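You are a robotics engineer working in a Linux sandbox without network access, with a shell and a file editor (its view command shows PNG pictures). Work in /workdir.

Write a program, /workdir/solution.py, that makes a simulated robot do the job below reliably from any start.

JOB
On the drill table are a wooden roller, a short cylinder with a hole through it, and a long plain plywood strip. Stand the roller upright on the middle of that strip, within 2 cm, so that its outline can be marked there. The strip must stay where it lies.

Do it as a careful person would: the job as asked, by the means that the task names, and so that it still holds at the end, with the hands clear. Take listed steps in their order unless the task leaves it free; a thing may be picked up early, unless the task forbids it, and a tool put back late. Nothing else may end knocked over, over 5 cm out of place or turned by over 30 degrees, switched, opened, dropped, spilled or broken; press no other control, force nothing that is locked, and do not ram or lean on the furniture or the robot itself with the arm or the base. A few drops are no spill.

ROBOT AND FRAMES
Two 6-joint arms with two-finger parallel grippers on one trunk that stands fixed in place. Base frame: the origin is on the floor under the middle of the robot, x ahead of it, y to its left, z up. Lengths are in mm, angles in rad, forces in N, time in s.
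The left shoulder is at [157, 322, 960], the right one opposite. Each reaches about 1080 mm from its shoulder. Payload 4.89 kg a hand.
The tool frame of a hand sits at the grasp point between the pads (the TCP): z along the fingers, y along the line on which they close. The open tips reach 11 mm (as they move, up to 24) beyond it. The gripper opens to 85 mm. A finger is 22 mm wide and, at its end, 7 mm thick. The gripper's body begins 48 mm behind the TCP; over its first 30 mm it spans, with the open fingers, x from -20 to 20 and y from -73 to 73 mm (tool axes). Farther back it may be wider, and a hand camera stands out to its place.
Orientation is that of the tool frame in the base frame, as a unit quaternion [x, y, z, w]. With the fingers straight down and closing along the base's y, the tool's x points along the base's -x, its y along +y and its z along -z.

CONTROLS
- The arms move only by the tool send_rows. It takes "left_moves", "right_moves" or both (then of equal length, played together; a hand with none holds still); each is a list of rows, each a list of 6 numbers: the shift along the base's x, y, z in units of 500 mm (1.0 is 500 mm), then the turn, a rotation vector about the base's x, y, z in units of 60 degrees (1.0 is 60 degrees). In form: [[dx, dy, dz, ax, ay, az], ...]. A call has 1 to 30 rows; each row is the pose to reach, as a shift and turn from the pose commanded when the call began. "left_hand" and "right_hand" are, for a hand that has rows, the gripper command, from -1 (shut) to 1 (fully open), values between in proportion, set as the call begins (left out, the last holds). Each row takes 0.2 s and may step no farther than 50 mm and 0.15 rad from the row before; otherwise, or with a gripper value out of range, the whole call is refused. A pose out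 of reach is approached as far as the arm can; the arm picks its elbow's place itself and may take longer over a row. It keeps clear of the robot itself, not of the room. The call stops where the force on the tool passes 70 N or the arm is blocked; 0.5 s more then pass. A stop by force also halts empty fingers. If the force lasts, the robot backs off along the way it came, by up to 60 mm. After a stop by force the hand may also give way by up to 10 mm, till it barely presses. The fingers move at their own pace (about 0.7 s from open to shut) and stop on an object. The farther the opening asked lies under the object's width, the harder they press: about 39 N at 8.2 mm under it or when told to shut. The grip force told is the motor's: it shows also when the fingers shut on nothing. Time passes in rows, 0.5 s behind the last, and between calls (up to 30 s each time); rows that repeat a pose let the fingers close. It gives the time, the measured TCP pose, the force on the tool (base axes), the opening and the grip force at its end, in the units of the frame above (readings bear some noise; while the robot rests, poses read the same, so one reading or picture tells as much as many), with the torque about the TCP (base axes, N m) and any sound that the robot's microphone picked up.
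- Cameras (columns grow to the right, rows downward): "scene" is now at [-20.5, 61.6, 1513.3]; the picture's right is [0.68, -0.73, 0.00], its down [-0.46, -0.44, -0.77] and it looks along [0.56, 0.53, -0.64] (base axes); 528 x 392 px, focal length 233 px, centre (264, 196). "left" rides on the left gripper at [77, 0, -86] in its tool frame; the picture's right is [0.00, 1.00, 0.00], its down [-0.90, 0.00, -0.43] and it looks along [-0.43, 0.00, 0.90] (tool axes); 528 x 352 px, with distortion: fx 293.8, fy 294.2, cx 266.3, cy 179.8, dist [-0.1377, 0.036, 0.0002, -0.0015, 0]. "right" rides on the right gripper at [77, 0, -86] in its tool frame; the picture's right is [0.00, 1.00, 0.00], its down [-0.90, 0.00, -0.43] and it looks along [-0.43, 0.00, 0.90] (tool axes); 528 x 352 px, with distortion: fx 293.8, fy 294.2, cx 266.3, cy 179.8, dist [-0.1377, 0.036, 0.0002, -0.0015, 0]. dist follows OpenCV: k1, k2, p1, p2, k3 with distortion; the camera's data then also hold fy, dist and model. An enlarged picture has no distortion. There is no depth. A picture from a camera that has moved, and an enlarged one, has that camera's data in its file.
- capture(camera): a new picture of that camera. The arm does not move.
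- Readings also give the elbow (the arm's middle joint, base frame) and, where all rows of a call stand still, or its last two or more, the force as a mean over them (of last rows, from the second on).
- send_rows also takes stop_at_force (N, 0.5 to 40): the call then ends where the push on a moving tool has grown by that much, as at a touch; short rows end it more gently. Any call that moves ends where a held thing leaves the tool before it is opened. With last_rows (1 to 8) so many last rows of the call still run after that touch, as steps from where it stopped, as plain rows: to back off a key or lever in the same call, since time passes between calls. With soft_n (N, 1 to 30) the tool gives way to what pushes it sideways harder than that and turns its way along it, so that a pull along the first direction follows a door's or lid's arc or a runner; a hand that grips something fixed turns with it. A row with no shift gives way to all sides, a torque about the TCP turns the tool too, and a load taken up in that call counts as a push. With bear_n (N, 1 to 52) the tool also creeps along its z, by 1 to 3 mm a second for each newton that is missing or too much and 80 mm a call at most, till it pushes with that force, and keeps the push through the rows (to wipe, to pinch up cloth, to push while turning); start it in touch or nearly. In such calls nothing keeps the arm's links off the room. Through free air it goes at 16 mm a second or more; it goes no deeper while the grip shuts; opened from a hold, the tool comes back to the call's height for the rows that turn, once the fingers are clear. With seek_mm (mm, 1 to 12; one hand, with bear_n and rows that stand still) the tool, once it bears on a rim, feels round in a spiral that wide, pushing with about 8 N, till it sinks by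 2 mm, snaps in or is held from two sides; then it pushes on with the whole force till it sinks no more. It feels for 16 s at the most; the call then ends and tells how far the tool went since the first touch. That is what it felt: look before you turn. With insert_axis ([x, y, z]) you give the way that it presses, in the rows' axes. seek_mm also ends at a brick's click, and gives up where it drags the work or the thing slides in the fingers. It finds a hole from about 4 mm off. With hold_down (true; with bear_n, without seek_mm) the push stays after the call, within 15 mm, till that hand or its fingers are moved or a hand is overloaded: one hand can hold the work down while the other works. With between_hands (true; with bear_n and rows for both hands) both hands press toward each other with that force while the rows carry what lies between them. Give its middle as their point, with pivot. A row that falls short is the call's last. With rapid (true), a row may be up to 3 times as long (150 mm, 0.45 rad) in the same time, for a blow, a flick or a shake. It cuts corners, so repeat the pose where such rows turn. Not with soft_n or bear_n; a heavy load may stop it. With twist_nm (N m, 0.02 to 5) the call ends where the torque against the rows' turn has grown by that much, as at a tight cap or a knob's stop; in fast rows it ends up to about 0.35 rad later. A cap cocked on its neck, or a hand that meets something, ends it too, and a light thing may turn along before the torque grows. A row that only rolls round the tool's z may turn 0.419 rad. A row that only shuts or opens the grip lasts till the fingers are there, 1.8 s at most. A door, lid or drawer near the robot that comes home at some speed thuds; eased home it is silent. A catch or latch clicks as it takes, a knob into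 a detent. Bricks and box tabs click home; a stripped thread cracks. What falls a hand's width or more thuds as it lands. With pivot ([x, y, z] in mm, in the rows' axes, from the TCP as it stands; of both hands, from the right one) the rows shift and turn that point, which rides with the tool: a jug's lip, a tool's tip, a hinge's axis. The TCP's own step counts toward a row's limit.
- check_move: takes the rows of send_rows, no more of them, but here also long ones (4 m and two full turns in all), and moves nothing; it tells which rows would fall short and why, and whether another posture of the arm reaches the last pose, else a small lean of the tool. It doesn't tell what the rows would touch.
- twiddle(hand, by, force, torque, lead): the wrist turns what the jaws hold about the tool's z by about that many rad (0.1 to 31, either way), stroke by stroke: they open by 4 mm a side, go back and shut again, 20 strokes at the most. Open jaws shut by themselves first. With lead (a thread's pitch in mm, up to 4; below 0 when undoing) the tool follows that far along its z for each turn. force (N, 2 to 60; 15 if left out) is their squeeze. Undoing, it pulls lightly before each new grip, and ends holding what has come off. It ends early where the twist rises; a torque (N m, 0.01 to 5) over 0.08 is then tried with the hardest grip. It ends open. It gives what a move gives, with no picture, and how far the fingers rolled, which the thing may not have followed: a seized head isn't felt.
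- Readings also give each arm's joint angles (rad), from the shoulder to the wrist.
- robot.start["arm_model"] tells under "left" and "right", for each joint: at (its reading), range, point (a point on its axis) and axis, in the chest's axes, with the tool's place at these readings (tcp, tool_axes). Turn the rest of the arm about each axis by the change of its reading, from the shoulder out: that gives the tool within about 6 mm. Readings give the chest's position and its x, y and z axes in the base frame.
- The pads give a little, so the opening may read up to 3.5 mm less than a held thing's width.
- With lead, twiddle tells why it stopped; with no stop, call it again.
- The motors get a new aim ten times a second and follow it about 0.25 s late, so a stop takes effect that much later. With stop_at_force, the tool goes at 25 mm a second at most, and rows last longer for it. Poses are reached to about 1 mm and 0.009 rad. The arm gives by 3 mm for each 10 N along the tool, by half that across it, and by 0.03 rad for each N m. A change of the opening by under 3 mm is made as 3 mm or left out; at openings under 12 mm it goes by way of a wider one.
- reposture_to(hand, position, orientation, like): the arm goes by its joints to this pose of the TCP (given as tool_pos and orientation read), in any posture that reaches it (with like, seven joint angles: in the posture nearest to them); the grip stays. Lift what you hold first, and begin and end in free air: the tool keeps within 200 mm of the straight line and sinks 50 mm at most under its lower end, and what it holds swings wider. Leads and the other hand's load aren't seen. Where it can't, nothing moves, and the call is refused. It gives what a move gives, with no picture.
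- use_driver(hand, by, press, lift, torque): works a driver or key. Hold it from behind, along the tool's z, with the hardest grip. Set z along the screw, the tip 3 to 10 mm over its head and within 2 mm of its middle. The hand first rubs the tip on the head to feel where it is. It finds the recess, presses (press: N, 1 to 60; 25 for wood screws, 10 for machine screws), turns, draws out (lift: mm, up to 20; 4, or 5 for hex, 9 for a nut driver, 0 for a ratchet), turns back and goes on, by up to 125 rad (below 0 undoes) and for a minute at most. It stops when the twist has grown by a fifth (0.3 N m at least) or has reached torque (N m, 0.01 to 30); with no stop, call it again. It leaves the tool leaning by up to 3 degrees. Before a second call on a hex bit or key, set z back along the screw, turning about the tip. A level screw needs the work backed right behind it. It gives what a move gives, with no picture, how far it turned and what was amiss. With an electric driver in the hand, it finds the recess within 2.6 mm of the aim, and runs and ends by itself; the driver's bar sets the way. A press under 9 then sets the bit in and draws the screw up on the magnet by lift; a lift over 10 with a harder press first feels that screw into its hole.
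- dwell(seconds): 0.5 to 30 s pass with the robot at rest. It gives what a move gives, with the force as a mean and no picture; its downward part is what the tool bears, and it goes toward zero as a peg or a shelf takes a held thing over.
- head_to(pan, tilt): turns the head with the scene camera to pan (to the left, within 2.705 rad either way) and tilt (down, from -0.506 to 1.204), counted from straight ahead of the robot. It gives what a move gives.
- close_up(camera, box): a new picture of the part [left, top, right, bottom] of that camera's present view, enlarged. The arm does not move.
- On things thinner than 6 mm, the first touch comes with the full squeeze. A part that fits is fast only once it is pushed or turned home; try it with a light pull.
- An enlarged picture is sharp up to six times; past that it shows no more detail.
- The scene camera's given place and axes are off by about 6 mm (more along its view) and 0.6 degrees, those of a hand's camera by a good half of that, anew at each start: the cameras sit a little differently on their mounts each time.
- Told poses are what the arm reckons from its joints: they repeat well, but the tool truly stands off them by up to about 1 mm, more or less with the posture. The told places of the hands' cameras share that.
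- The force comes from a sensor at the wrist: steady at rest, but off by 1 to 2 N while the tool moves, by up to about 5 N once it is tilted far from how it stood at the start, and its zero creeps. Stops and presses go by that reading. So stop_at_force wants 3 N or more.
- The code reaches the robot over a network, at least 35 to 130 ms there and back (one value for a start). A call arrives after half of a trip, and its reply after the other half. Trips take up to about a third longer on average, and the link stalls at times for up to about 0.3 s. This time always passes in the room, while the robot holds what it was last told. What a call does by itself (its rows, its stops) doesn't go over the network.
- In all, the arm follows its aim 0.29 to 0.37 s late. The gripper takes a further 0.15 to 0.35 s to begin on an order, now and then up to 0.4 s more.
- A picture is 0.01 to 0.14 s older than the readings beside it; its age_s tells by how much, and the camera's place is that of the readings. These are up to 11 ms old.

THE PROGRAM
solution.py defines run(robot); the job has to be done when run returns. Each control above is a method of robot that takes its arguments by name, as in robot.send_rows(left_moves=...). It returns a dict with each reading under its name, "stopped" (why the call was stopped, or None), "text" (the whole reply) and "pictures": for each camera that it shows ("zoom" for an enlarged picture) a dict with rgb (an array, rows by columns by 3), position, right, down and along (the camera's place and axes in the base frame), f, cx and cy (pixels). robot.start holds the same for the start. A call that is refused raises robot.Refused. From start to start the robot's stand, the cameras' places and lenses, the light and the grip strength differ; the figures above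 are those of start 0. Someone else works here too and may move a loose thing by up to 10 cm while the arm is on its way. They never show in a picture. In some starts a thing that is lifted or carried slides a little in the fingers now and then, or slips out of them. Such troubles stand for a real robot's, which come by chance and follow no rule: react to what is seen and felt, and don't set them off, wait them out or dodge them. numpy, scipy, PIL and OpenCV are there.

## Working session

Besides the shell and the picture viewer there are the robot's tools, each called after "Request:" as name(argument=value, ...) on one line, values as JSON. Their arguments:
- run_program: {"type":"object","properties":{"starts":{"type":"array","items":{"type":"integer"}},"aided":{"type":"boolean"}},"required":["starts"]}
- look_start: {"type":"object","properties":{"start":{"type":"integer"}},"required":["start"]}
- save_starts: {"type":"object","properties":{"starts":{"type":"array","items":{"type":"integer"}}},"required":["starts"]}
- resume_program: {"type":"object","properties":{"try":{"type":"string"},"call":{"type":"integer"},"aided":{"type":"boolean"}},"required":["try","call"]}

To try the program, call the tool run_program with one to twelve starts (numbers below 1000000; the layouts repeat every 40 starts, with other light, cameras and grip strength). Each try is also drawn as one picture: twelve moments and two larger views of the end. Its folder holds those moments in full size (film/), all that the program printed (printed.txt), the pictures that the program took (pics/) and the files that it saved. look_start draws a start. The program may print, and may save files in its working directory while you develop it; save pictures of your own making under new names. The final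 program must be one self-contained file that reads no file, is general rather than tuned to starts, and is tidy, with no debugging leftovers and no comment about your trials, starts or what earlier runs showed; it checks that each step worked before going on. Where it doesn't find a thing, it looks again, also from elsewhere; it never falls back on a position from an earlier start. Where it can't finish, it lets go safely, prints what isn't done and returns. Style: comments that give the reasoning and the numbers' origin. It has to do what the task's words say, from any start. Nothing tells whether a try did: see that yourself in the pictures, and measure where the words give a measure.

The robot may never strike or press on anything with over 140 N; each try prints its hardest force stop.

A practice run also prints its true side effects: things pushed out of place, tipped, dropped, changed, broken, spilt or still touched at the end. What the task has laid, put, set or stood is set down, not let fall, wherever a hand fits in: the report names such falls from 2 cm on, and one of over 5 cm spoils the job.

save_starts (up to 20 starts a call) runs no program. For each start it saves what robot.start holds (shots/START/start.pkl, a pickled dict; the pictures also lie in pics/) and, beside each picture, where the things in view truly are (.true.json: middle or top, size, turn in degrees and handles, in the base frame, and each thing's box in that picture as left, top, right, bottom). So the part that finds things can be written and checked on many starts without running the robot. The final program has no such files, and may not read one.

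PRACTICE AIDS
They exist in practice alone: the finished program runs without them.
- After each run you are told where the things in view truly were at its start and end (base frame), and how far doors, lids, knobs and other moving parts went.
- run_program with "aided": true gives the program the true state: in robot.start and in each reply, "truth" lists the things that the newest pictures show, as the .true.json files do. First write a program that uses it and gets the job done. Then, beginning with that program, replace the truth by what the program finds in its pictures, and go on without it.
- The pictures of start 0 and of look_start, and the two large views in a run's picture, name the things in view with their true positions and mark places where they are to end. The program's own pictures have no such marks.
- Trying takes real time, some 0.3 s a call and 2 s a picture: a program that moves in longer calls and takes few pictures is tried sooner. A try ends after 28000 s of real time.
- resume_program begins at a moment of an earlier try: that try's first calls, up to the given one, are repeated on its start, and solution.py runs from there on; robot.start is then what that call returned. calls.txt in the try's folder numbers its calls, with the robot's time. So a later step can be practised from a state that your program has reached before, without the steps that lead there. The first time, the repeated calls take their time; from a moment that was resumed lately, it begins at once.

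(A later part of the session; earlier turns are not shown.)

Request:
run_program(starts=[14,15,16,17], aided=true)

```text
start 14: the program ran to its end; ended at 46 s after 36 calls; force stops 0; side effects: none; picture: runs/005_start14/film.png
truly, at the start (base frame, mm): wooden roller middle [735.0, -269.0, 855.0], turned -135.0 degrees; plywood strip middle [889.0, -218.0, 850.0], turned -102.0 degrees; chuck sleeve middle [837.0, -454.0, 990.0], turned to 0.0 degrees (shut 0.0, open 180.0); drill chuck middle [837.0, -454.0, 981.0], turned to 0.0 degrees (shut 0.0, open 360.0); drill bit middle [837.0, -454.0, 920.0], turned -135.0 degrees; electric drill middle [886.0, -442.0, 1120.0], slid to -0.0 (shut 0.0, open 48.0); bar clamp middle [860.0, -584.0, 898.0], turned -102.0 degrees; backing board middle [788.0, -459.0, 834.0], turned -102.0 degrees; stop block middle [823.0, -542.0, 863.0], turned -102.0 degrees; clamp jaw middle [863.0, -584.0, 934.0], slid to 50.2 (shut 0.0, open 100.0); drill fence middle [903.0, -466.0, 852.0], slid to 0.0 (shut 0.0, open 20.0); clear case lid middle [837.0, 359.0, 1015.0], turned to 0.0 degrees (shut 0.0, open 120.0); support board middle [839.0, -217.0, 834.0], turned -102.0 degrees; fence knob middle [921.0, -608.0, 860.0], turned to 0.0 degrees (shut 0.0, open 180.0)
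truly, at the end (base frame, mm): wooden roller middle [890.0, -216.0, 888.0], turned -134.0 degrees; plywood strip middle [889.0, -218.0, 850.0], turned -102.0 degrees; electric drill middle [886.0, -442.0, 1120.0], slid to -0.0 (shut 0.0, open 48.0); chuck sleeve middle [837.0, -454.0, 990.0], turned to 0.0 degrees (shut 0.0, open 180.0); drill chuck middle [837.0, -454.0, 981.0], turned to 0.0 degrees (shut 0.0, open 360.0); support board middle [839.0, -217.0, 834.0], turned -102.0 degrees; drill bit middle [837.0, -454.0, 920.0], turned -135.0 degrees; drill carriage middle [1028.0, -469.0, 1035.0], slid to -0.0 (shut 0.0, open 27.0); backing board middle [788.0, -459.0, 834.0], turned -102.0 degrees; drill fence middle [903.0, -466.0, 852.0], slid to 0.0 (shut 0.0, open 20.0); boom crank middle [1104.0, -405.0, 978.0], turned to -0.0 degrees (shut 0.0, open 280.0)
truly, parts that move: chuck sleeve turns from 0 (shut) to 180 (open) degrees: 0 at the start, 0 to 0 on the way, 0 at the end; drill chuck turns from 0 (shut) to 360 (open) degrees: 0 at the start, 0 to 0 on the way, 0 at the end; electric drill slides from 0 (shut) to 48 (open) mm: -0 at the start, -0 to -0 on the way, -0 at the end; clamp jaw slides from 0 (shut) to 100 (open) mm: 50.2 at the start, 50.2 to 50.2 on the way, 50.2 at the end; drill fence slides from 0 (shut) to 20 (open) mm: 0 at the start, 0 to 0 on the way, 0 at the end; clear case lid turns from 0 (shut) to 120 (open) degrees: 0 at the start, 0 to 0 on the way, 0 at the end; fence knob turns from 0 (shut) to 180 (open) degrees: 0 at the start, 0 to 0 on the way, 0 at the end; gear slider slides from 0 (shut) to 22 (open) mm: -0 at the start, -0 to -0 on the way, -0 at the end
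Done: the roller stands upright on the strip, 1 mm from its middle.

start 15: the program ran to its end; ended at 48 s after 36 calls; force stops 0; side effects: none; picture: runs/005_start15/film.png
truly, at the start (base frame, mm): wooden roller middle [660.0, 330.0, 855.0], turned -90.0 degrees; plywood strip middle [733.0, 474.0, 850.0], turned -57.0 degrees; clear case lid middle [288.0, 846.0, 1015.0], turned to 0.0 degrees (shut 0.0, open 120.0); dowel pin middle [262.0, 857.0, 1038.0], turned 0.0 degrees; dowel pin middle [288.0, 873.0, 1038.0], turned 0.0 degrees; dowel case middle [288.0, 863.0, 980.0], turned -90.0 degrees; drill bit middle [863.0, 270.0, 920.0], turned -90.0 degrees; backing board middle [832.0, 233.0, 834.0], turned -57.0 degrees; disc sander middle [340.0, 930.0, 1177.0], turned -90.0 degrees; support board middle [697.0, 439.0, 834.0], turned -57.0 degrees; bar clamp middle [971.0, 195.0, 898.0], turned -57.0 degrees; electric drill middle [889.0, 313.0, 1120.0], slid to -0.0 (shut 0.0, open 48.0); clamp trigger middle [961.0, 189.0, 999.0], turned to -0.0 degrees (shut 0.0, open 14.0); stop block middle [915.0, 199.0, 863.0], turned -57.0 degrees
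truly, at the end (base frame, mm): wooden roller middle [731.0, 478.0, 888.0], turned -89.0 degrees; plywood strip middle [733.0, 474.0, 850.0], turned -57.0 degrees; electric drill middle [889.0, 313.0, 1120.0], slid to -0.0 (shut 0.0, open 48.0); chuck sleeve middle [863.0, 270.0, 990.0], turned to 0.0 degrees (shut 0.0, open 180.0); support board middle [697.0, 439.0, 834.0], turned -57.0 degrees; drill chuck middle [863.0, 270.0, 981.0], turned to 0.0 degrees (shut 0.0, open 360.0); drill bit middle [863.0, 270.0, 920.0], turned -90.0 degrees; drill carriage middle [1009.0, 395.0, 1035.0], slid to -0.0 (shut 0.0, open 27.0); backing board middle [832.0, 233.0, 834.0], turned -57.0 degrees; clamp trigger middle [961.0, 189.0, 999.0], turned to -0.0 degrees (shut 0.0, open 14.0); drill fence middle [918.0, 309.0, 852.0], slid to 0.0 (shut 0.0, open 20.0); boom crank middle [1017.0, 494.0, 978.0], turned to -0.0 degrees (shut 0.0, open 280.0)
truly, parts that move: clear case lid turns from 0 (shut) to 120 (open) degrees: 0 at the start, 0 to 0 on the way, 0 at the end; electric drill slides from 0 (shut) to 48 (open) mm: -0 at the start, -0 to -0 on the way, -0 at the end; clamp trigger turns from 0 (shut) to 14 (open) degrees: -0 at the start, -0 to -0 on the way, -0 at the end; gear slider slides from 0 (shut) to 22 (open) mm: -0 at the start, -0 to -0 on the way, -0 at the end; chuck sleeve turns from 0 (shut) to 180 (open) degrees: 0 at the start, 0 to 0 on the way, 0 at the end; drill chuck turns from 0 (shut) to 360 (open) degrees: 0 at the start, 0 to 0 on the way, 0 at the end; orange clamp lever turns from 0 (shut) to 80 (open) degrees: -0 at the start, -0 to -0 on the way, -0 at the end; drill carriage slides from 0 (shut) to 27 (open) mm: -0 at the start,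 -0 to -0 on the way, -0 at the end
Done: the roller stands upright on the strip, 2 mm from its middle.

start 16: the program ran to its end; ended at 45 s after 36 calls; force stops 0; side effects: none; picture: runs/005_start16/film.png
truly, at the start (base frame, mm): wooden roller middle [771.0, -304.0, 855.0], turned -135.0 degrees; plywood strip middle [924.0, -254.0, 850.0], turned -102.0 degrees; drill bit middle [872.0, -490.0, 920.0], turned -135.0 degrees; backing board middle [823.0, -494.0, 834.0], turned -102.0 degrees; electric drill middle [921.0, -478.0, 1120.0], slid to -0.0 (shut 0.0, open 48.0); bar clamp middle [895.0, -619.0, 898.0], turned -102.0 degrees
truly, at the end (base frame, mm): wooden roller middle [926.0, -246.0, 888.0], turned -134.0 degrees; plywood strip middle [924.0, -254.0, 850.0], turned -102.0 degrees; electric drill middle [921.0, -478.0, 1120.0], slid to -0.0 (shut 0.0, open 48.0); orange clamp lever middle [1011.0, -435.0, 1104.0], turned to -0.0 degrees (shut 0.0, open 80.0); chuck sleeve middle [872.0, -490.0, 990.0], turned to 0.0 degrees (shut 0.0, open 180.0); support board middle [874.0, -252.0, 834.0], turned -102.0 degrees; drill chuck middle [872.0, -490.0, 981.0], turned to 0.0 degrees (shut 0.0, open 360.0); drill bit middle [872.0, -490.0, 920.0], turned -135.0 degrees; drill carriage middle [1064.0, -504.0, 1035.0], slid to -0.0 (shut 0.0, open 27.0); backing board middle [823.0, -494.0, 834.0], turned -102.0 degrees; drill fence middle [939.0, -501.0, 852.0], slid to 0.0 (shut 0.0, open 20.0); boom crank middle [1139.0, -440.0, 978.0], turned to -0.0 degrees (shut 0.0, open 280.0)
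truly, parts that move: electric drill slides from 0 (shut) to 48 (open) mm: -0 at the start, -0 to -0 on the way, -0 at the end; chuck sleeve turns from 0 (shut) to 180 (open) degrees: 0 at the start, 0 to 0 on the way, 0 at the end; drill chuck turns from 0 (shut) to 360 (open) degrees: 0 at the start, 0 to 0 on the way, 0 at the end; orange clamp lever turns from 0 (shut) to 80 (open) degrees: -0 at the start, -0 to -0 on the way, -0 at the end; clamp trigger turns from 0 (shut) to 14 (open) degrees: -0 at the start, -0 to -0 on the way, -0 at the end; drill carriage slides from 0 (shut) to 27 (open) mm: -0 at the start, -0 to -0 on the way, -0 at the end; drill fence slides from 0 (shut) to 20 (open) mm: 0 at the start, 0 to 0 on the way, 0 at the end; clamp jaw slides from 0 (shut) to 100 (open) mm: 50.2 at the start, 50.2 to 50.2 on the way, 50.2 at the end
Done: the roller stands upright on the strip, 3 mm from its middle.

start 17: the program ran to its end; ended at 44 s after 36 calls; force stops 0; side effects: none; picture: runs/005_start17/film.png
truly, at the start (base frame, mm): wooden roller middle [735.0, -269.0, 855.0], turned -135.0 degrees; plywood strip middle [889.0, -218.0, 850.0], turned -102.0 degrees; backing board middle [788.0, -459.0, 834.0], turned -102.0 degrees; drill bit middle [837.0, -454.0, 920.0], turned -135.0 degrees; bar clamp middle [860.0, -584.0, 898.0], turned -102.0 degrees; clamp trigger middle [849.0, -581.0, 999.0], turned to -0.0 degrees (shut 0.0, open 14.0); electric drill middle [886.0, -442.0, 1120.0], slid to -0.0 (shut 0.0, open 48.0); stop block middle [823.0, -542.0, 863.0], turned -102.0 degrees
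truly, at the end (base frame, mm): wooden roller middle [889.0, -217.0, 888.0], turned -135.0 degrees; plywood strip middle [889.0, -218.0, 850.0], turned -102.0 degrees; electric drill middle [886.0, -442.0, 1120.0], slid to -0.0 (shut 0.0, open 48.0); chuck sleeve middle [837.0, -454.0, 990.0], turned to 0.0 degrees (shut 0.0, open 180.0); drill chuck middle [837.0, -454.0, 981.0], turned to 0.0 degrees (shut 0.0, open 360.0); support board middle [839.0, -217.0, 834.0], turned -102.0 degrees; drill bit middle [837.0, -454.0, 920.0], turned -135.0 degrees; drill carriage middle [1028.0, -469.0, 1035.0], slid to -0.0 (shut 0.0, open 27.0); backing board middle [788.0, -459.0, 834.0], turned -102.0 degrees; drill fence middle [903.0, -466.0, 852.0], slid to 0.0 (shut 0.0, open 20.0); boom crank middle [1104.0, -405.0, 978.0], turned to -0.0 degrees (shut 0.0, open 280.0)
truly, parts that move: clamp trigger turns from 0 (shut) to 14 (open) degrees: -0 at the start, -0 to -0 on the way, -0 at the end; electric drill slides from 0 (shut) to 48 (open) mm: -0 at the start, -0 to -0 on the way, -0 at the end; chuck sleeve turns from 0 (shut) to 180 (open) degrees: 0 at the start, 0 to 0 on the way, 0 at the end; drill chuck turns from 0 (shut) to 360 (open) degrees: 0 at the start, 0 to 0 on the way, 0 at the end; orange clamp lever turns from 0 (shut) to 80 (open) degrees: -0 at the start, -0 to -0 on the way, -0 at the end; drill carriage slides from 0 (shut) to 27 (open) mm: -0 at the start, -0 to -0 on the way, -0 at the end; drill fence slides from 0 (shut) to 20 (open) mm: 0 at the start, 0 to 0 on the way, 0 at the end; clamp jaw slides from 0 (shut) to 100 (open) mm: 50.2 at the start, 50.2 to 50.2 on the way, 50.2 at the end
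Done: the roller stands upright on the strip, 0 mm from its middle.
```

```bash
cd /workdir; ls; ls runs | tail -20; cat dev/main.py
```

```text
dev
pics
runs
sheet.py
shots
solution.py
start0
tab.py
003_start0
003_start1
003_start2
003_start3
003_start4
003_start5
004_start10
004_start11
004_start12
004_start13
004_start3
004_start4
004_start6
004_start7
004_start8
004_start9
005_start14
005_start15
005_start16
005_start17
"""Stand the wooden roller upright on the middle of the plywood strip.

The head camera finds the roller; the nearer hand's camera then measures roller and strip by fitting their outlines.
The roller is taken from above, watched in the fingers on its way, set down by touch, and the result is measured
again. Whatever is found amiss (roller moved, slid, dropped or toppled) is put right from fresh pictures.
Lengths are in mm and angles in rad, in the base frame unless said otherwise.
"""
from collections import namedtuple

import cv2
import numpy as np
from scipy import ndimage
from scipy.spatial.transform import Rotation

# The workpieces' own sizes. They serve to recognise them; where they are is always measured.
ROLLER_R, ROLLER_H, BORE_R, BEVEL = 17.5, 60.0, 5.0, 0.8
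STRIP_L, STRIP_W, STRIP_T = 533.0, 38.0, 15.0

# The hand, from its data sheet.
CAMERA_AT = np.array([77.0, 0.0, -86.0])    # in the tool frame
CAMERA_PITCH = np.arcsin(0.43)              # between the camera's view and the fingers
OPENING = 85.0
TIP_REACH = 24.0                            # the most that the fingertips reach beyond the TCP

GRIP_DEPTH = 26.0   # TCP under the roller's top: near its centre of mass, with the tips 10 mm over its foot
CLEARANCE = 15.0    # foot over the strip while carried: well over the measuring error, yet a fall stays under 50 mm
TOLERANCE = 12.0    # the job allows 20 mm; the rest is left for the error of the measurement
SEEN = 0.46         # outline score from which the roller counts as seen: a true match gives about 0.6, clutter 0.3
UP = np.array([0.0, 0.0, 1.0])

Roller = namedtuple('Roller', 'centre axis')
Strip = namedtuple('Strip', 'middle heading')   # middle of its top face; heading across it, away from the robot
Hold = namedtuple('Hold', 'centre lean')        # the roller in the tool frame; lean is about the closing line


class GiveUp(Exception):
    """The job cannot be finished; the text says why."""


def unit(v):
    return v / np.maximum(np.linalg.norm(v, axis=-1, keepdims=True), 1e-9)


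def level(angle):
    """Horizontal unit vector(s) at this angle from the base's x."""
    return np.stack([np.cos(angle), np.sin(angle), np.zeros_like(angle)], -1)


def bearing(v):
    return np.arctan2(v[1], v[0])


def wrap(angle, period):
    return (angle + period / 2) % period - period / 2


def attitude(heading, tilt=0.0, roll=0.0):
    """Fingers down with the camera looking along heading, then swung forward by tilt and rolled about their axis."""
    return Rotation.from_euler('ZYZ', [heading, np.pi - tilt, roll])


def climb(score, start, spread, rounds=8, tries=120):
    """Maximise a vectorised score near start, by sampling a cloud that shrinks onto the best samples."""
    rng = np.random.default_rng(0)
    best, shape = np.asarray(start, float), np.diag(np.asarray(spread, float))
    for _ in range(rounds):
        cloud = np.vstack([best, best + rng.standard_normal((tries, len(best))) @ shape])
        values = score(cloud)
        elite = cloud[np.argsort(-values)[:tries // 8]]
        cover = 0.6 * (elite - best).T @ (elite - best) / len(elite) + 0.2 * shape.T @ shape
        best, shape = elite[0], np.linalg.cholesky(cover + 1e-12 * np.eye(len(best))).T
    return best, values.max()


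def peaks(grid, values, scale, count):
    """The best rows of grid, each at least 1 away from the better ones when divided by scale."""
    values = values.copy()
    for _ in range(count):
        row = grid[values.argmax()]
        values[np.linalg.norm((grid - row) / scale, axis=1) < 1] = -np.inf
        yield row


# ---------------------------------------------------------------- pictures

class View:
    """A picture with its camera. Colours are kept as logarithms, in which exposure and cast are mere offsets."""

    def __init__(self, picture, tcp=None, turn=None):
        self.tcp, self.turn = tcp, turn
        self.told = self.pos = np.asarray(picture['position'], float)
        self.axes = np.array([picture['right'], picture['down'], picture['along']], float)
        self.focal = np.array([picture['f'], picture.get('fy', picture['f'])], float)
        self.centre = np.array([picture['cx'], picture['cy']], float) - 0.5
        self.dist = np.zeros(5) if picture.get('dist') is None else np.asarray(picture['dist'], float)
        # Adding 20 keeps the grain of dark parts from growing into edges.
        red, green, blue = np.log(np.asarray(picture['rgb'], np.float32) + 20).transpose(2, 0, 1)
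        self.light = (red + green + blue) / 3
        self.tones = np.dstack([self.light, 0.7 * (red - blue), 1.5 * (red - green)])
        self.size = np.array(self.light.shape[::-1])
        self._edges = {}

    def remount(self, shift):
        """Move a hand's camera from its told place by a shift in the tool frame."""
        self.pos = self.told + self.turn.apply(shift)

    def project(self, points):
        p = (points - self.pos) @ self.axes.T
        x, y = (p[..., i] / np.maximum(p[..., 2], 1.0) for i in (0, 1))
        k1, k2, p1, p2, k3 = self.dist
        r2 = np.minimum(x * x + y * y, 2.0)     # beyond the picture's corners the lens polynomial means nothing
        gain = 1 + r2 * (k1 + r2 * (k2 + r2 * k3))
        return np.stack([x * gain + 2 * p1 * x * y + p2 * (r2 + 2 * x * x),
                         y * gain + 2 * p2 * x * y + p1 * (r2 + 2 * y * y)], -1) * self.focal + self.centre

    def rays(self, pixels):
        flat = (np.reshape(pixels, (-1, 1, 2)).astype(float) - self.centre) / self.focal
        xy = cv2.undistortPoints(flat, np.eye(3), self.dist).reshape(-1, 2)
        return unit(np.c_[xy, np.ones(len(xy))] @ self.axes)

    def on_plane(self, pixels, z):
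        rays = self.rays(pixels)
        return self.pos + rays * ((z - self.pos[2]) / np.minimum(rays[:, 2], -0.05))[:, None]

    def inside(self, pixels):
        return np.all((pixels >= 1) & (pixels <= self.size - 2), axis=-1)

    @staticmethod
    def sample(image, pixels):
        """Values at an (n, m, 2) array of pixels; 0 outside the picture."""
        return cv2.remap(image, pixels.astype(np.float32), None, cv2.INTER_LINEAR, borderValue=0)

    def edges(self, blur):
        """Edge normals as doubled-angle vectors. Their length levels off at 1, so that wood on wood counts too."""
        if blur not in self._edges:
            smooth = cv2.GaussianBlur(self.tones, (0, 0), blur)
            gx, gy = (cv2.Sobel(smooth, cv2.CV_32F, *order, scale=1 / 8) for order in ((1, 0), (0, 1)))
            xx, yy, xy = (gx * gx).sum(2), (gy * gy).sum(2), (gx * gy).sum(2)
            power = xx + yy + 1e-12
            strength = np.sqrt(power) / (np.sqrt(power) + 0.02 / blur)      # half at a step of about 5 %
            strength *= np.sqrt(power / cv2.dilate(power, np.ones((3, 3), np.uint8)))   # peak on the edge's crest
            self._edges[blur] = np.dstack([xx - yy, 2 * xy]) * (strength / power)[..., None]
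        return self._edges[blur]

    def step_up(self, points, towards):
        """How much brighter it is just beyond the points than just before them, squashed to -1..1."""
        beyond, before = self.project(points + towards), self.project(points - towards)
        rise = self.sample(self.light, beyond) - self.sample(self.light, before)
        return np.tanh(rise / 0.15) * (self.inside(beyond) & self.inside(before))


def mount_error(view):
    """(shift, score): where a hand's camera truly sits, from its told place, in the tool frame.

    The told place is off by several mm, as much as the pads can spare. But the open fingers' edges are known
    (22 mm wide, 7 mm thick, tips 11 mm beyond the TCP), so their shift in the picture shows the error. This
    wants something bright behind the dark fingers; the score is then over 0.5, otherwise about 0.25.
    """
    y = OPENING / 2
    outline = np.array([[[11, y + 7, 3], [11, y + 7, 10]], [[11, y + 6, 11], [11, y + 1, 11]], [[9, y, 11], [-5, y, 11]],
                        [[-11, y, 5], [-11, y, -8]], [[-11, y, -8], [-11, y, -22]]])
    lines = np.array([np.linspace(a, b, 6) for a, b in np.vstack([outline, outline[:, ::-1] * [1, -1, 1]])])
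    grey = cv2.GaussianBlur(np.exp(view.light), (0, 0), 1.0)
    origin = view.tcp + view.pos - view.told

    def score(shifts):
        pixels = view.project(origin + (lines - shifts[:, None, None]) @ view.turn.as_matrix().T)
        mid = ((pixels[:, :, 1:] + pixels[:, :, :-1]) / 2).reshape(len(shifts), -1, 2)
        outward = unit(np.diff(pixels, axis=2)).reshape(len(shifts), -1, 2)[..., ::-1] * [-1.5, 1.5]
        return np.tanh((view.sample(grey, mid + outward) - view.sample(grey, mid - outward)) / 100).mean(1)

    grid = np.mgrid[-12:12.1:1.5, -10:10.1:1, -15:15.1:1.5].reshape(3, -1).T
    return climb(score, grid[score(grid).argmax()], [1, 1, 1])


# ---------------------------------------------------------------- the roller

def outline_score(view, centres, axes, blur):
    """How well the picture shows the roller at each of these poses: about 0 for not at all, 1 at the most."""
    centres, axes = np.broadcast_arrays(np.atleast_2d(centres), np.atleast_2d(axes))
    if len(centres) > 2000:
        return np.concatenate([outline_score(view, centres[i:i + 2000], axes[i:i + 2000], blur)
                               for i in range(0, len(centres), 2000)])
    # A frame on the roller: a points to the end nearer the camera, e1 across the barrel toward the camera.
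    sight = view.pos - centres
    a = axes * np.where((sight * axes).sum(1) < 0, -1, 1)[:, None]
    along = (sight * a).sum(1)
    aside = sight - a * along[:, None]
    e1 = unit(aside + 1e-6)
    e2 = np.cross(a, e1)
    graze = np.arccos(ROLLER_R / np.maximum(np.linalg.norm(aside, axis=1), ROLLER_R))[:, None]
    face_on = np.clip((along - ROLLER_H / 2) / np.linalg.norm(sight, axis=1) / 0.25, 0, 1)[:, None]

    def curve(radius, angle, height):
        angle, height = np.broadcast_arrays(angle, height)
        return view.project(centres[:, None] + a[:, None] * height[..., None] + radius * (
            e1[:, None] * np.cos(angle)[..., None] + e2[:, None] * np.sin(angle)[..., None]))

    rim, end = ROLLER_R - BEVEL, np.full_like(graze, ROLLER_H / 2)
    front, back = graze * np.linspace(-1, 1, 13), graze + (2 * np.pi - 2 * graze) * np.linspace(0, 1, 15)
    length = np.linspace(-1, 1, 9) * end
    # Both rims, the two sides and the bore, which is the most telling part and counts double.
    parts = [(curve(rim, front, end), 1), (curve(rim, back, end), face_on), (curve(rim, front, -end), 1),
             (curve(ROLLER_R, graze, length), 1), (curve(ROLLER_R, -graze, length), 1),
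             (curve(BORE_R, np.linspace(0, 2 * np.pi, 13), end), 2 * face_on)]
    mid = np.concatenate([(c[:, 1:] + c[:, :-1]) / 2 for c, _ in parts], 1)
    step = np.concatenate([np.diff(c, axis=1) for c, _ in parts], 1)
    weight = np.linalg.norm(step, axis=2) * np.concatenate([np.ones(c[:, 1:].shape[:2]) * w for c, w in parts], 1)
    tx, ty = unit(step).transpose(2, 0, 1)
    normals = view.sample(view.edges(blur), mid)
    match = normals[..., 0] * (ty * ty - tx * tx) - normals[..., 1] * 2 * tx * ty
    # The barrel is smooth, so an edge that runs across it speaks against the pose.
    barrel = [view.sample(view.tones, curve(ROLLER_R, graze * k, 0.7 * length)) for k in (-0.4, 0, 0.4)]
    uneven = np.mean([np.linalg.norm(np.diff(b, axis=1), axis=2).max(1) for b in barrel], 0)
    return (match * weight).sum(1) / (weight.sum(1) + 1e-9) - 0.6 * np.clip(uneven - 0.1, 0, 0.3)


def dark_spots(view, radii, count):
    """Pixels of spots with about these radii that are darker than all round them, as the bore is."""
    depths = []
    for radius in radii:
        smooth = cv2.GaussianBlur(view.light, (0, 0), max(0.6, 0.35 * radius))
        reach = max(2, round(2.1 * radius))     # midway between bore and rim
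        ring = cv2.circle(np.zeros((2 * reach + 1,) * 2, np.uint8), (reach, reach), reach, 1)
        depths.append(cv2.erode(smooth, ring) - smooth)
    depth = np.max(depths, 0)
    rows, cols = np.nonzero((depth == ndimage.maximum_filter(depth, 7)) & (depth > 0.12))
    return np.c_[cols, rows][np.argsort(-depth[rows, cols])[:count]]


def standing_roller(view, near, far, plausible):
    """(score, centre) of the likeliest upright roller near..far from the camera. Its size gives the range."""
    spots = dark_spots(view, view.focal[0] * BORE_R / np.geomspace(near, far, 4), 80)
    found = [(0.0, None)]
    if len(spots):
        ranges = np.exp(np.arange(np.log(near), np.log(far), 0.03))
        centres = view.pos + view.rays(spots)[:, None] * ranges[:, None] - UP * ROLLER_H / 2
        scores = np.where(plausible(centres), outline_score(view, centres.reshape(-1, 3), UP, 1.5).reshape(len(spots), -1), 0)
        for i in np.argsort(-scores.max(1))[:4]:
            if scores[i].max() > 0.1:
                centre = centres[i, scores[i].argmax()]
                ray = centre - view.pos
                # Steps of a pixel across the line of sight and of 3 % along it.
                frame = np.vstack([np.cross(ray, view.axes[:2]) / view.focal[0], 0.03 * ray])
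                shift, score = climb(lambda s: outline_score(view, centre + s @ frame, UP, 1.0), np.zeros(3), np.ones(3))
                found.append((score, centre + shift @ frame))
    return max(found, key=lambda f: f[0])


def fit_roller(views, roller):
    """(score, Roller): a rough pose of a lying or leaning roller, refined in all five freedoms."""
    frame = np.linalg.svd(roller.axis[None])[2][1:]

    def score(p, blur):
        axes = unit(roller.axis + p[:, 3:] @ frame)
        return np.mean([outline_score(view, roller.centre + p[:, :3], axes, blur) for view in views], 0)

    pose, _ = climb(lambda p: score(p, 2.0), np.zeros(5), [3, 3, 5, 0.12, 0.12], rounds=6)
    pose, value = climb(lambda p: score(p, 1.0), pose, [1, 1, 2, 0.04, 0.04])
    return value, Roller(roller.centre + pose[:3], unit(roller.axis + pose[3:] @ frame))


def lying_roller(views, around, table_z):
    """(score, Roller) of the likeliest lying roller: searched in the last view, then confirmed in them all."""
    view = views[-1]
    pixels = np.mgrid[10:view.size[0] - 10:4, 10:view.size[1] - 10:4].reshape(2, -1).T
    # It may lie on the table or on the boards and the strip, which rise up to 35 mm over it.
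    heights = table_z + ROLLER_R + np.arange(-3, 42, 3.0)
    spots = view.on_plane(pixels, heights.mean())
    spots = spots[np.linalg.norm((spots - around)[:, :2], axis=1) < 300]
    if not len(spots):
        return 0.0, None
    yaws = np.arange(12) * np.pi / 12
    scores = np.array([outline_score(view, spots, level(yaw), 2.0) for yaw in yaws])
< truncated lines 304-436 >
...rt)
        turns = [Rotation.from_rotvec(slack * (1 - s)) * attitude(*(self.aim + s * (aim - self.aim))) for s in share]
        self.aim = aim
        options = {} if touch is None else {'stop_at_force': touch}
        for first in range(0, len(share) - 1, 25):      # 25 rows of 0.12 rad stay under half a turn
            rows = [[*((places[i] - places[first]) / 500), *((turns[i] * turns[first].inv()).as_rotvec() * 3 / np.pi)]
                    for i in range(first + 1, min(first + 26, len(share)))]
            self.state = self.robot.send_rows(**{self.name + '_moves': np.array(rows).tolist()}, **options)
            if self.state['stopped']:
                return False
        return np.linalg.norm(self.tcp - tcp) < 5 and (self.turn * turns[-1].inv()).magnitude() < 0.05

    def rise_to(self, z):
        if self.tcp[2] < z - 3:
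            self.go(np.r_[self.tcp[:2], z], step=20)

    def grip(self, opening):
        """Set the opening (0 shuts with full force) and wait till the fingers are there or press on something."""
        for _ in range(3):
            self.state = self.robot.send_rows(**{self.name + '_moves': [[0.0] * 6],
                                                 self.name + '_hand': 2 * opening / OPENING - 1})
            if abs(self.reading('width') - opening) < 3 or (opening == 0 and self.reading('finger_force') > 15):
                return

    def look(self):
        view = View(self.robot.capture(camera=self.name)['pictures'][self.name], self.tcp, self.turn)
        view.remount(self.mount)
        return view

    def look_at(self, point, heading, pitch, distance):
        """A picture of point from that distance, looking along heading and pitch up from straight down."""
        aim = (heading, pitch - CAMERA_PITCH)
        camera = point - distance * (level(heading) * np.sin(pitch) - UP * np.cos(pitch))
        self.go(camera - attitude(*aim).apply(CAMERA_AT), aim)
        return self.look()

    def calibrate(self, view):
        """Keep the best measurement so far of the camera's mount. The fingers must be fully open."""
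        shift, score = mount_error(view)
        if score > self.mount_score:
            self.mount, self.mount_score = shift, score
        view.remount(self.mount)

    def draw_back(self):
        """Pull the hand in toward its shoulder, through room that its own forearm already takes up."""
        out = (self.tcp - self.base) * [1, 1, 0]
        if np.linalg.norm(out) > 440:
            self.go(self.tcp - out + 420 * unit(out))


# ---------------------------------------------------------------- the job

class Job:
    def __init__(self, robot):
        self.robot = robot
        self.hands = [Hand(robot, name) for name in ('left', 'right')]
        self.hand = self.table_z = self.strip = None
        self.last_seen = None       # the roller's centre
        self.strip_views = []

    def do(self):
        self.last_seen = self.spot_roller()
        self.hand, idle = sorted(self.hands, key=lambda hand: np.linalg.norm(hand.base - self.last_seen))
        idle.draw_back()
        self.hand.grip(OPENING)
        self.first_survey()
        roller = self.survey()
        for _ in range(8):
            if self.in_place(roller):
                return np.linalg.norm((roller.centre - self.strip.middle)[:2])
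            if self.pick_standing(roller) if roller.axis[2] == 1 else self.pick_lying(roller):
                self.carry()
            self.let_go()
            roller = self.survey()
        if not self.in_place(roller):
            raise GiveUp('the roller would not stay on the middle of the strip')
        return np.linalg.norm((roller.centre - self.strip.middle)[:2])

    def in_place(self, roller):
        off = roller.centre - UP * ROLLER_H / 2 - self.strip.middle
        # Across, its foot must be well on the strip; in height, nearer the strip's top than its underside.
        return (roller.axis[2] == 1 and np.linalg.norm(off[:2]) < TOLERANCE
                and abs(off @ level(self.strip.heading)) < 8 and abs(off[2]) < STRIP_T / 2)

    # ---- looking

    def spot_roller(self):
        """The roller's centre to within some 20 mm, from the head camera."""
        def in_reach(points):
            return (np.abs(points[..., 2] - self.hands[0].base[2]) < 500) & np.any(
                [np.linalg.norm(points - hand.base, axis=-1) < 1080 for hand in self.hands], 0)

        def zoom(pixel, times):
            corner = np.clip(pixel - wide.size / times / 2, 0, wide.size * (1 - 1 / times))
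            box = np.r_[corner, corner + wide.size / times].astype(int).tolist()
            return View(self.robot.close_up(camera='scene', box=box)['pictures']['zoom'])

        # At full width the roller is about 8 px across, so the view is gone through in overlapping threefold
        # enlargements, from the middle out. If that fails the hands may hide it, or the head looks elsewhere.
        tiles = sorted(((i, j) for i in (-1, 0, 1) for j in (-1, 0, 1)), key=lambda t: abs(t[0]) + abs(t[1]))
        wide = View(self.robot.start['pictures']['scene'])
        pan, tilt = self.robot.start['head pan, tilt']
        for head in (None, (pan, tilt), (0.0, 0.7), (0.9, 0.7), (-0.9, 0.7)):
            if head:
                for hand in self.hands:
                    hand.draw_back()
                self.robot.head_to(pan=head[0], tilt=head[1])
                wide = View(self.robot.capture(camera='scene')['pictures']['scene'])
            for tile in tiles:
                score, centre = standing_roller(zoom(wide.size * (0.5 + 0.27 * np.array(tile)), 3), 550, 1700, in_reach)
                if score > 0.8 * SEEN:
                    distance = np.linalg.norm(centre - wide.pos)
                    score, centre = standing_roller(zoom(wide.project(centre), 6), 0.8 * distance, 1.2 * distance, in_reach)
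                    if score > SEEN:
                        return centre
        raise GiveUp('the roller is not to be seen')

    def see_standing(self, view):
        """The centre of the upright roller in a hand's picture, or None."""
        def plausible(points):
            near = np.linalg.norm(points - self.last_seen, axis=-1) < 350
            if self.table_z is None:
                return near
            return near & (np.abs(points[..., 2] - ROLLER_H / 2 - self.table_z - 20) < 40)

        distance = np.linalg.norm(self.last_seen + UP * ROLLER_H / 2 - view.pos)
        score, centre = standing_roller(view, 0.6 * distance, 1.6 * distance, plausible)
        if score < SEEN:
            return None
        self.last_seen = centre
        return centre

    def stereo(self, point, heading):
        """A flat and a steep picture of point, far enough off to show the whole strip clear of the fingers.

        The 170 mm between them give heights to about 2 mm. The hand stays 250 mm up and on the robot's side of
        the point, away from the drill.
        """
        return [self.hand.look_at(point, heading, 0.9, 470), self.hand.look_at(point, heading, 0.52, 430)]

    def first_survey(self):
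        """Find the table's height under the roller, and roughly the strip."""
        heading = bearing(self.last_seen - self.hand.base * [1, 0.5, 1])
        for aside in (0.0, 0.35, -0.35):
            views = self.stereo(self.last_seen + 90 * level(heading), heading + aside)
            centres = [c for c in map(self.see_standing, views) if c is not None]
            if centres:
                self.table_z = np.mean(centres, 0)[2] - ROLLER_H / 2
                strip = search_strip(views, self.last_seen, self.table_z)
                if strip:
                    self.strip = measure_strip(views, strip)[0]
                    return
        raise GiveUp('the %s is not to be seen from the hand' % ('roller' if self.table_z is None else 'strip'))

    def survey(self):
        """Measure the strip afresh, from square in front of it, and return the Roller."""
        for aside in (0.0, 0.25, -0.25):
            views = self.stereo(self.strip.middle, self.strip.heading + aside)
            strip = search_strip(views, self.strip.middle, self.table_z)
            if strip:
                self.strip, whole = measure_strip(views, strip)
                if whole:
                    self.strip_views = views
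                    return self.find_roller(views)
        raise GiveUp('the ends of the strip are not to be seen')

    def find_roller(self, views):
        """The roller, standing or lying, in these views or else in others taken nearer and to either side."""
        across, along = level(self.strip.heading), level(self.strip.heading - np.pi / 2)
        for aside in (0, 100, -100, None):
            for view in views[::-1]:
                centre = self.see_standing(view)
                if centre is not None:
                    return Roller(self.refine_standing(views, centre), UP)
            score, roller = lying_roller(views, self.last_seen, self.table_z)
            if score > SEEN:
                self.last_seen = roller.centre
                return roller
            if aside is not None:
                point = self.strip.middle + aside * along - 100 * across
                views = [self.hand.look_at(point, self.strip.heading, pitch, 330) for pitch in (0.85, 0.5)]
        raise GiveUp('the roller is no longer to be seen on the table')

    @staticmethod
    def refine_standing(views, centre):
        """Two views give a better range than the roller's size in one, unless it was moved between them."""
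        better, score = climb(lambda c: np.mean([outline_score(view, c, UP, 1.0) for view in views], 0), centre, [2, 2, 3])
        return better if score > SEEN else centre

    def hold(self):
        """(Hold, view) of the roller in the shut fingers; the Hold is None if it is not there."""
        view = self.hand.look()
        if not self.hand.holding:
            return None, view
        score, hold = roller_in_hand(view)
        if score < 0.7 * SEEN:      # the pads and the gripper's shadow hide some of its outline
            return None, view
        self.last_seen = view.tcp + view.turn.apply(hold.centre)
        return hold, view

    def calibrate(self, view):
        self.hand.calibrate(view)
        for earlier in self.strip_views:
            earlier.remount(self.hand.mount)
        self.strip = measure_strip(self.strip_views, self.strip)[0]

    # ---- handling

    def pick_standing(self, roller):
        """Take the upright roller from above; True once it is gripped.

        The fingers close along the strip, so they stay clear of the edges of the boards and the fence. As the
        roller may be moved at any time, it is measured again from 80 and from 25 mm over its top, and once more
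        between the open fingers.
        """
        hand, aim, centre = self.hand, (self.strip.heading,), roller.centre
        for _ in range(5):
            for height in (80, 25):
                expected = centre
                hand.go(centre + UP * (ROLLER_H / 2 + height), aim, step=25)
                view = hand.look()
                self.calibrate(view)
                centre = self.see_standing(view)
                if centre is None:
                    return False
                if np.linalg.norm((centre - expected)[:2]) > 12:
                    break
            else:
                if hand.go(centre + UP * (ROLLER_H / 2 - GRIP_DEPTH), step=4, touch=6):
                    there = climb(lambda c, view=hand.look(): outline_score(view, c, UP, 1.5), centre, [2, 2, 2])
                    if there[1] > 0.7 * SEEN and np.linalg.norm((there[0] - centre)[:2]) < 6:
                        hand.grip(0)
                        return hand.holding
            hand.rise_to(centre[2] + ROLLER_H / 2 + 80)
        return False

    def pick_lying(self, roller):
        return False

    def upright_pose(self, hold, foot):
        """(tcp, aim) at which the held roller stands upright with its foot at this point."""
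        aim = (self.strip.heading, hold.lean)
        return foot + UP * ROLLER_H / 2 - attitude(*aim).apply(hold.centre), aim

    def carry(self):
        """Lift the roller, bring it over the strip's middle and set it down, looking at it after every leg."""
        hand, origin = self.hand, self.last_seen - UP * ROLLER_H / 2
        height = self.strip.middle[2] + CLEARANCE
        hand.go(hand.tcp + UP * (height - origin[2]), step=12)
        hold, view = self.hold()
        if hold and (hold.centre[2] > 18 or abs(hold.centre[0]) > 8):
            # It has slid toward the pads' edge. Better put it back and take it anew than carry it so.
            return self.set_down(hold, origin)
        goal = self.strip.middle
        # The last leg begins with the roller's side 10 mm short of the strip and stops at a touch.
        short = goal - level(self.strip.heading) * (STRIP_W / 2 + ROLLER_R + 10)
        legs = [(origin + short) / 2, short, goal] if (short - origin) @ level(self.strip.heading) > 0 else [goal]
        for point in legs:
            if not hold:
                return
            tcp, aim = self.upright_pose(hold, np.r_[point[:2], height])
            hand.rise_to(tcp[2])
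            hand.go(tcp, aim, step=12, touch=5 if point is goal else None)
            hold, view = self.hold()
        offset = strip_offset(view, self.strip)
        if hold and offset is not None:
            self.set_down(hold, goal + level(self.strip.heading) * offset)

    def set_down(self, hold, foot):
        """Lower the held roller, upright, onto this point till it is felt to stand."""
        hand = self.hand
        for _ in range(3):
            gap = self.last_seen[2] - ROLLER_H / 2 - foot[2]
            hand.go(*self.upright_pose(hold, foot + UP * max(gap, 6)), step=8)
            self.lower(max(gap, 6) + 8)
            hold = self.hold()[0]
            if not hold:
                return
            off = self.last_seen - UP * ROLLER_H / 2 - foot
            if abs(hold.lean - hand.aim[1]) < 0.1 and np.linalg.norm(off[:2]) < 5 and off[2] < 5:
                return
            hand.go(hand.tcp + UP * 8, step=8)
            hold = self.hold()[0]
            if not hold:
                return

    def lower(self, depth):
        """Down till a touch. At 6 mm/s the arm's lag of a third of a second adds only some 6 N."""
        self.hand.go(self.hand.tcp - UP * depth, step=1.2, touch=4)

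    def let_go(self):
        """Open the fingers, with whatever they hold resting on something, and rise clear of it."""
        hand = self.hand
        hand.grip(OPENING)
        hand.rise_to(self.last_seen[2] + ROLLER_H / 2 + 70)


def run(robot):
    job = Job(robot)
    try:
        print('Done: the roller stands upright on the strip, %.0f mm from its middle.' % job.do())
    except (GiveUp, robot.Refused) as why:
        if job.hand:
            job.let_go()
        print('Not done: the roller does not stand on the middle of the strip, as %s.' % why)
```

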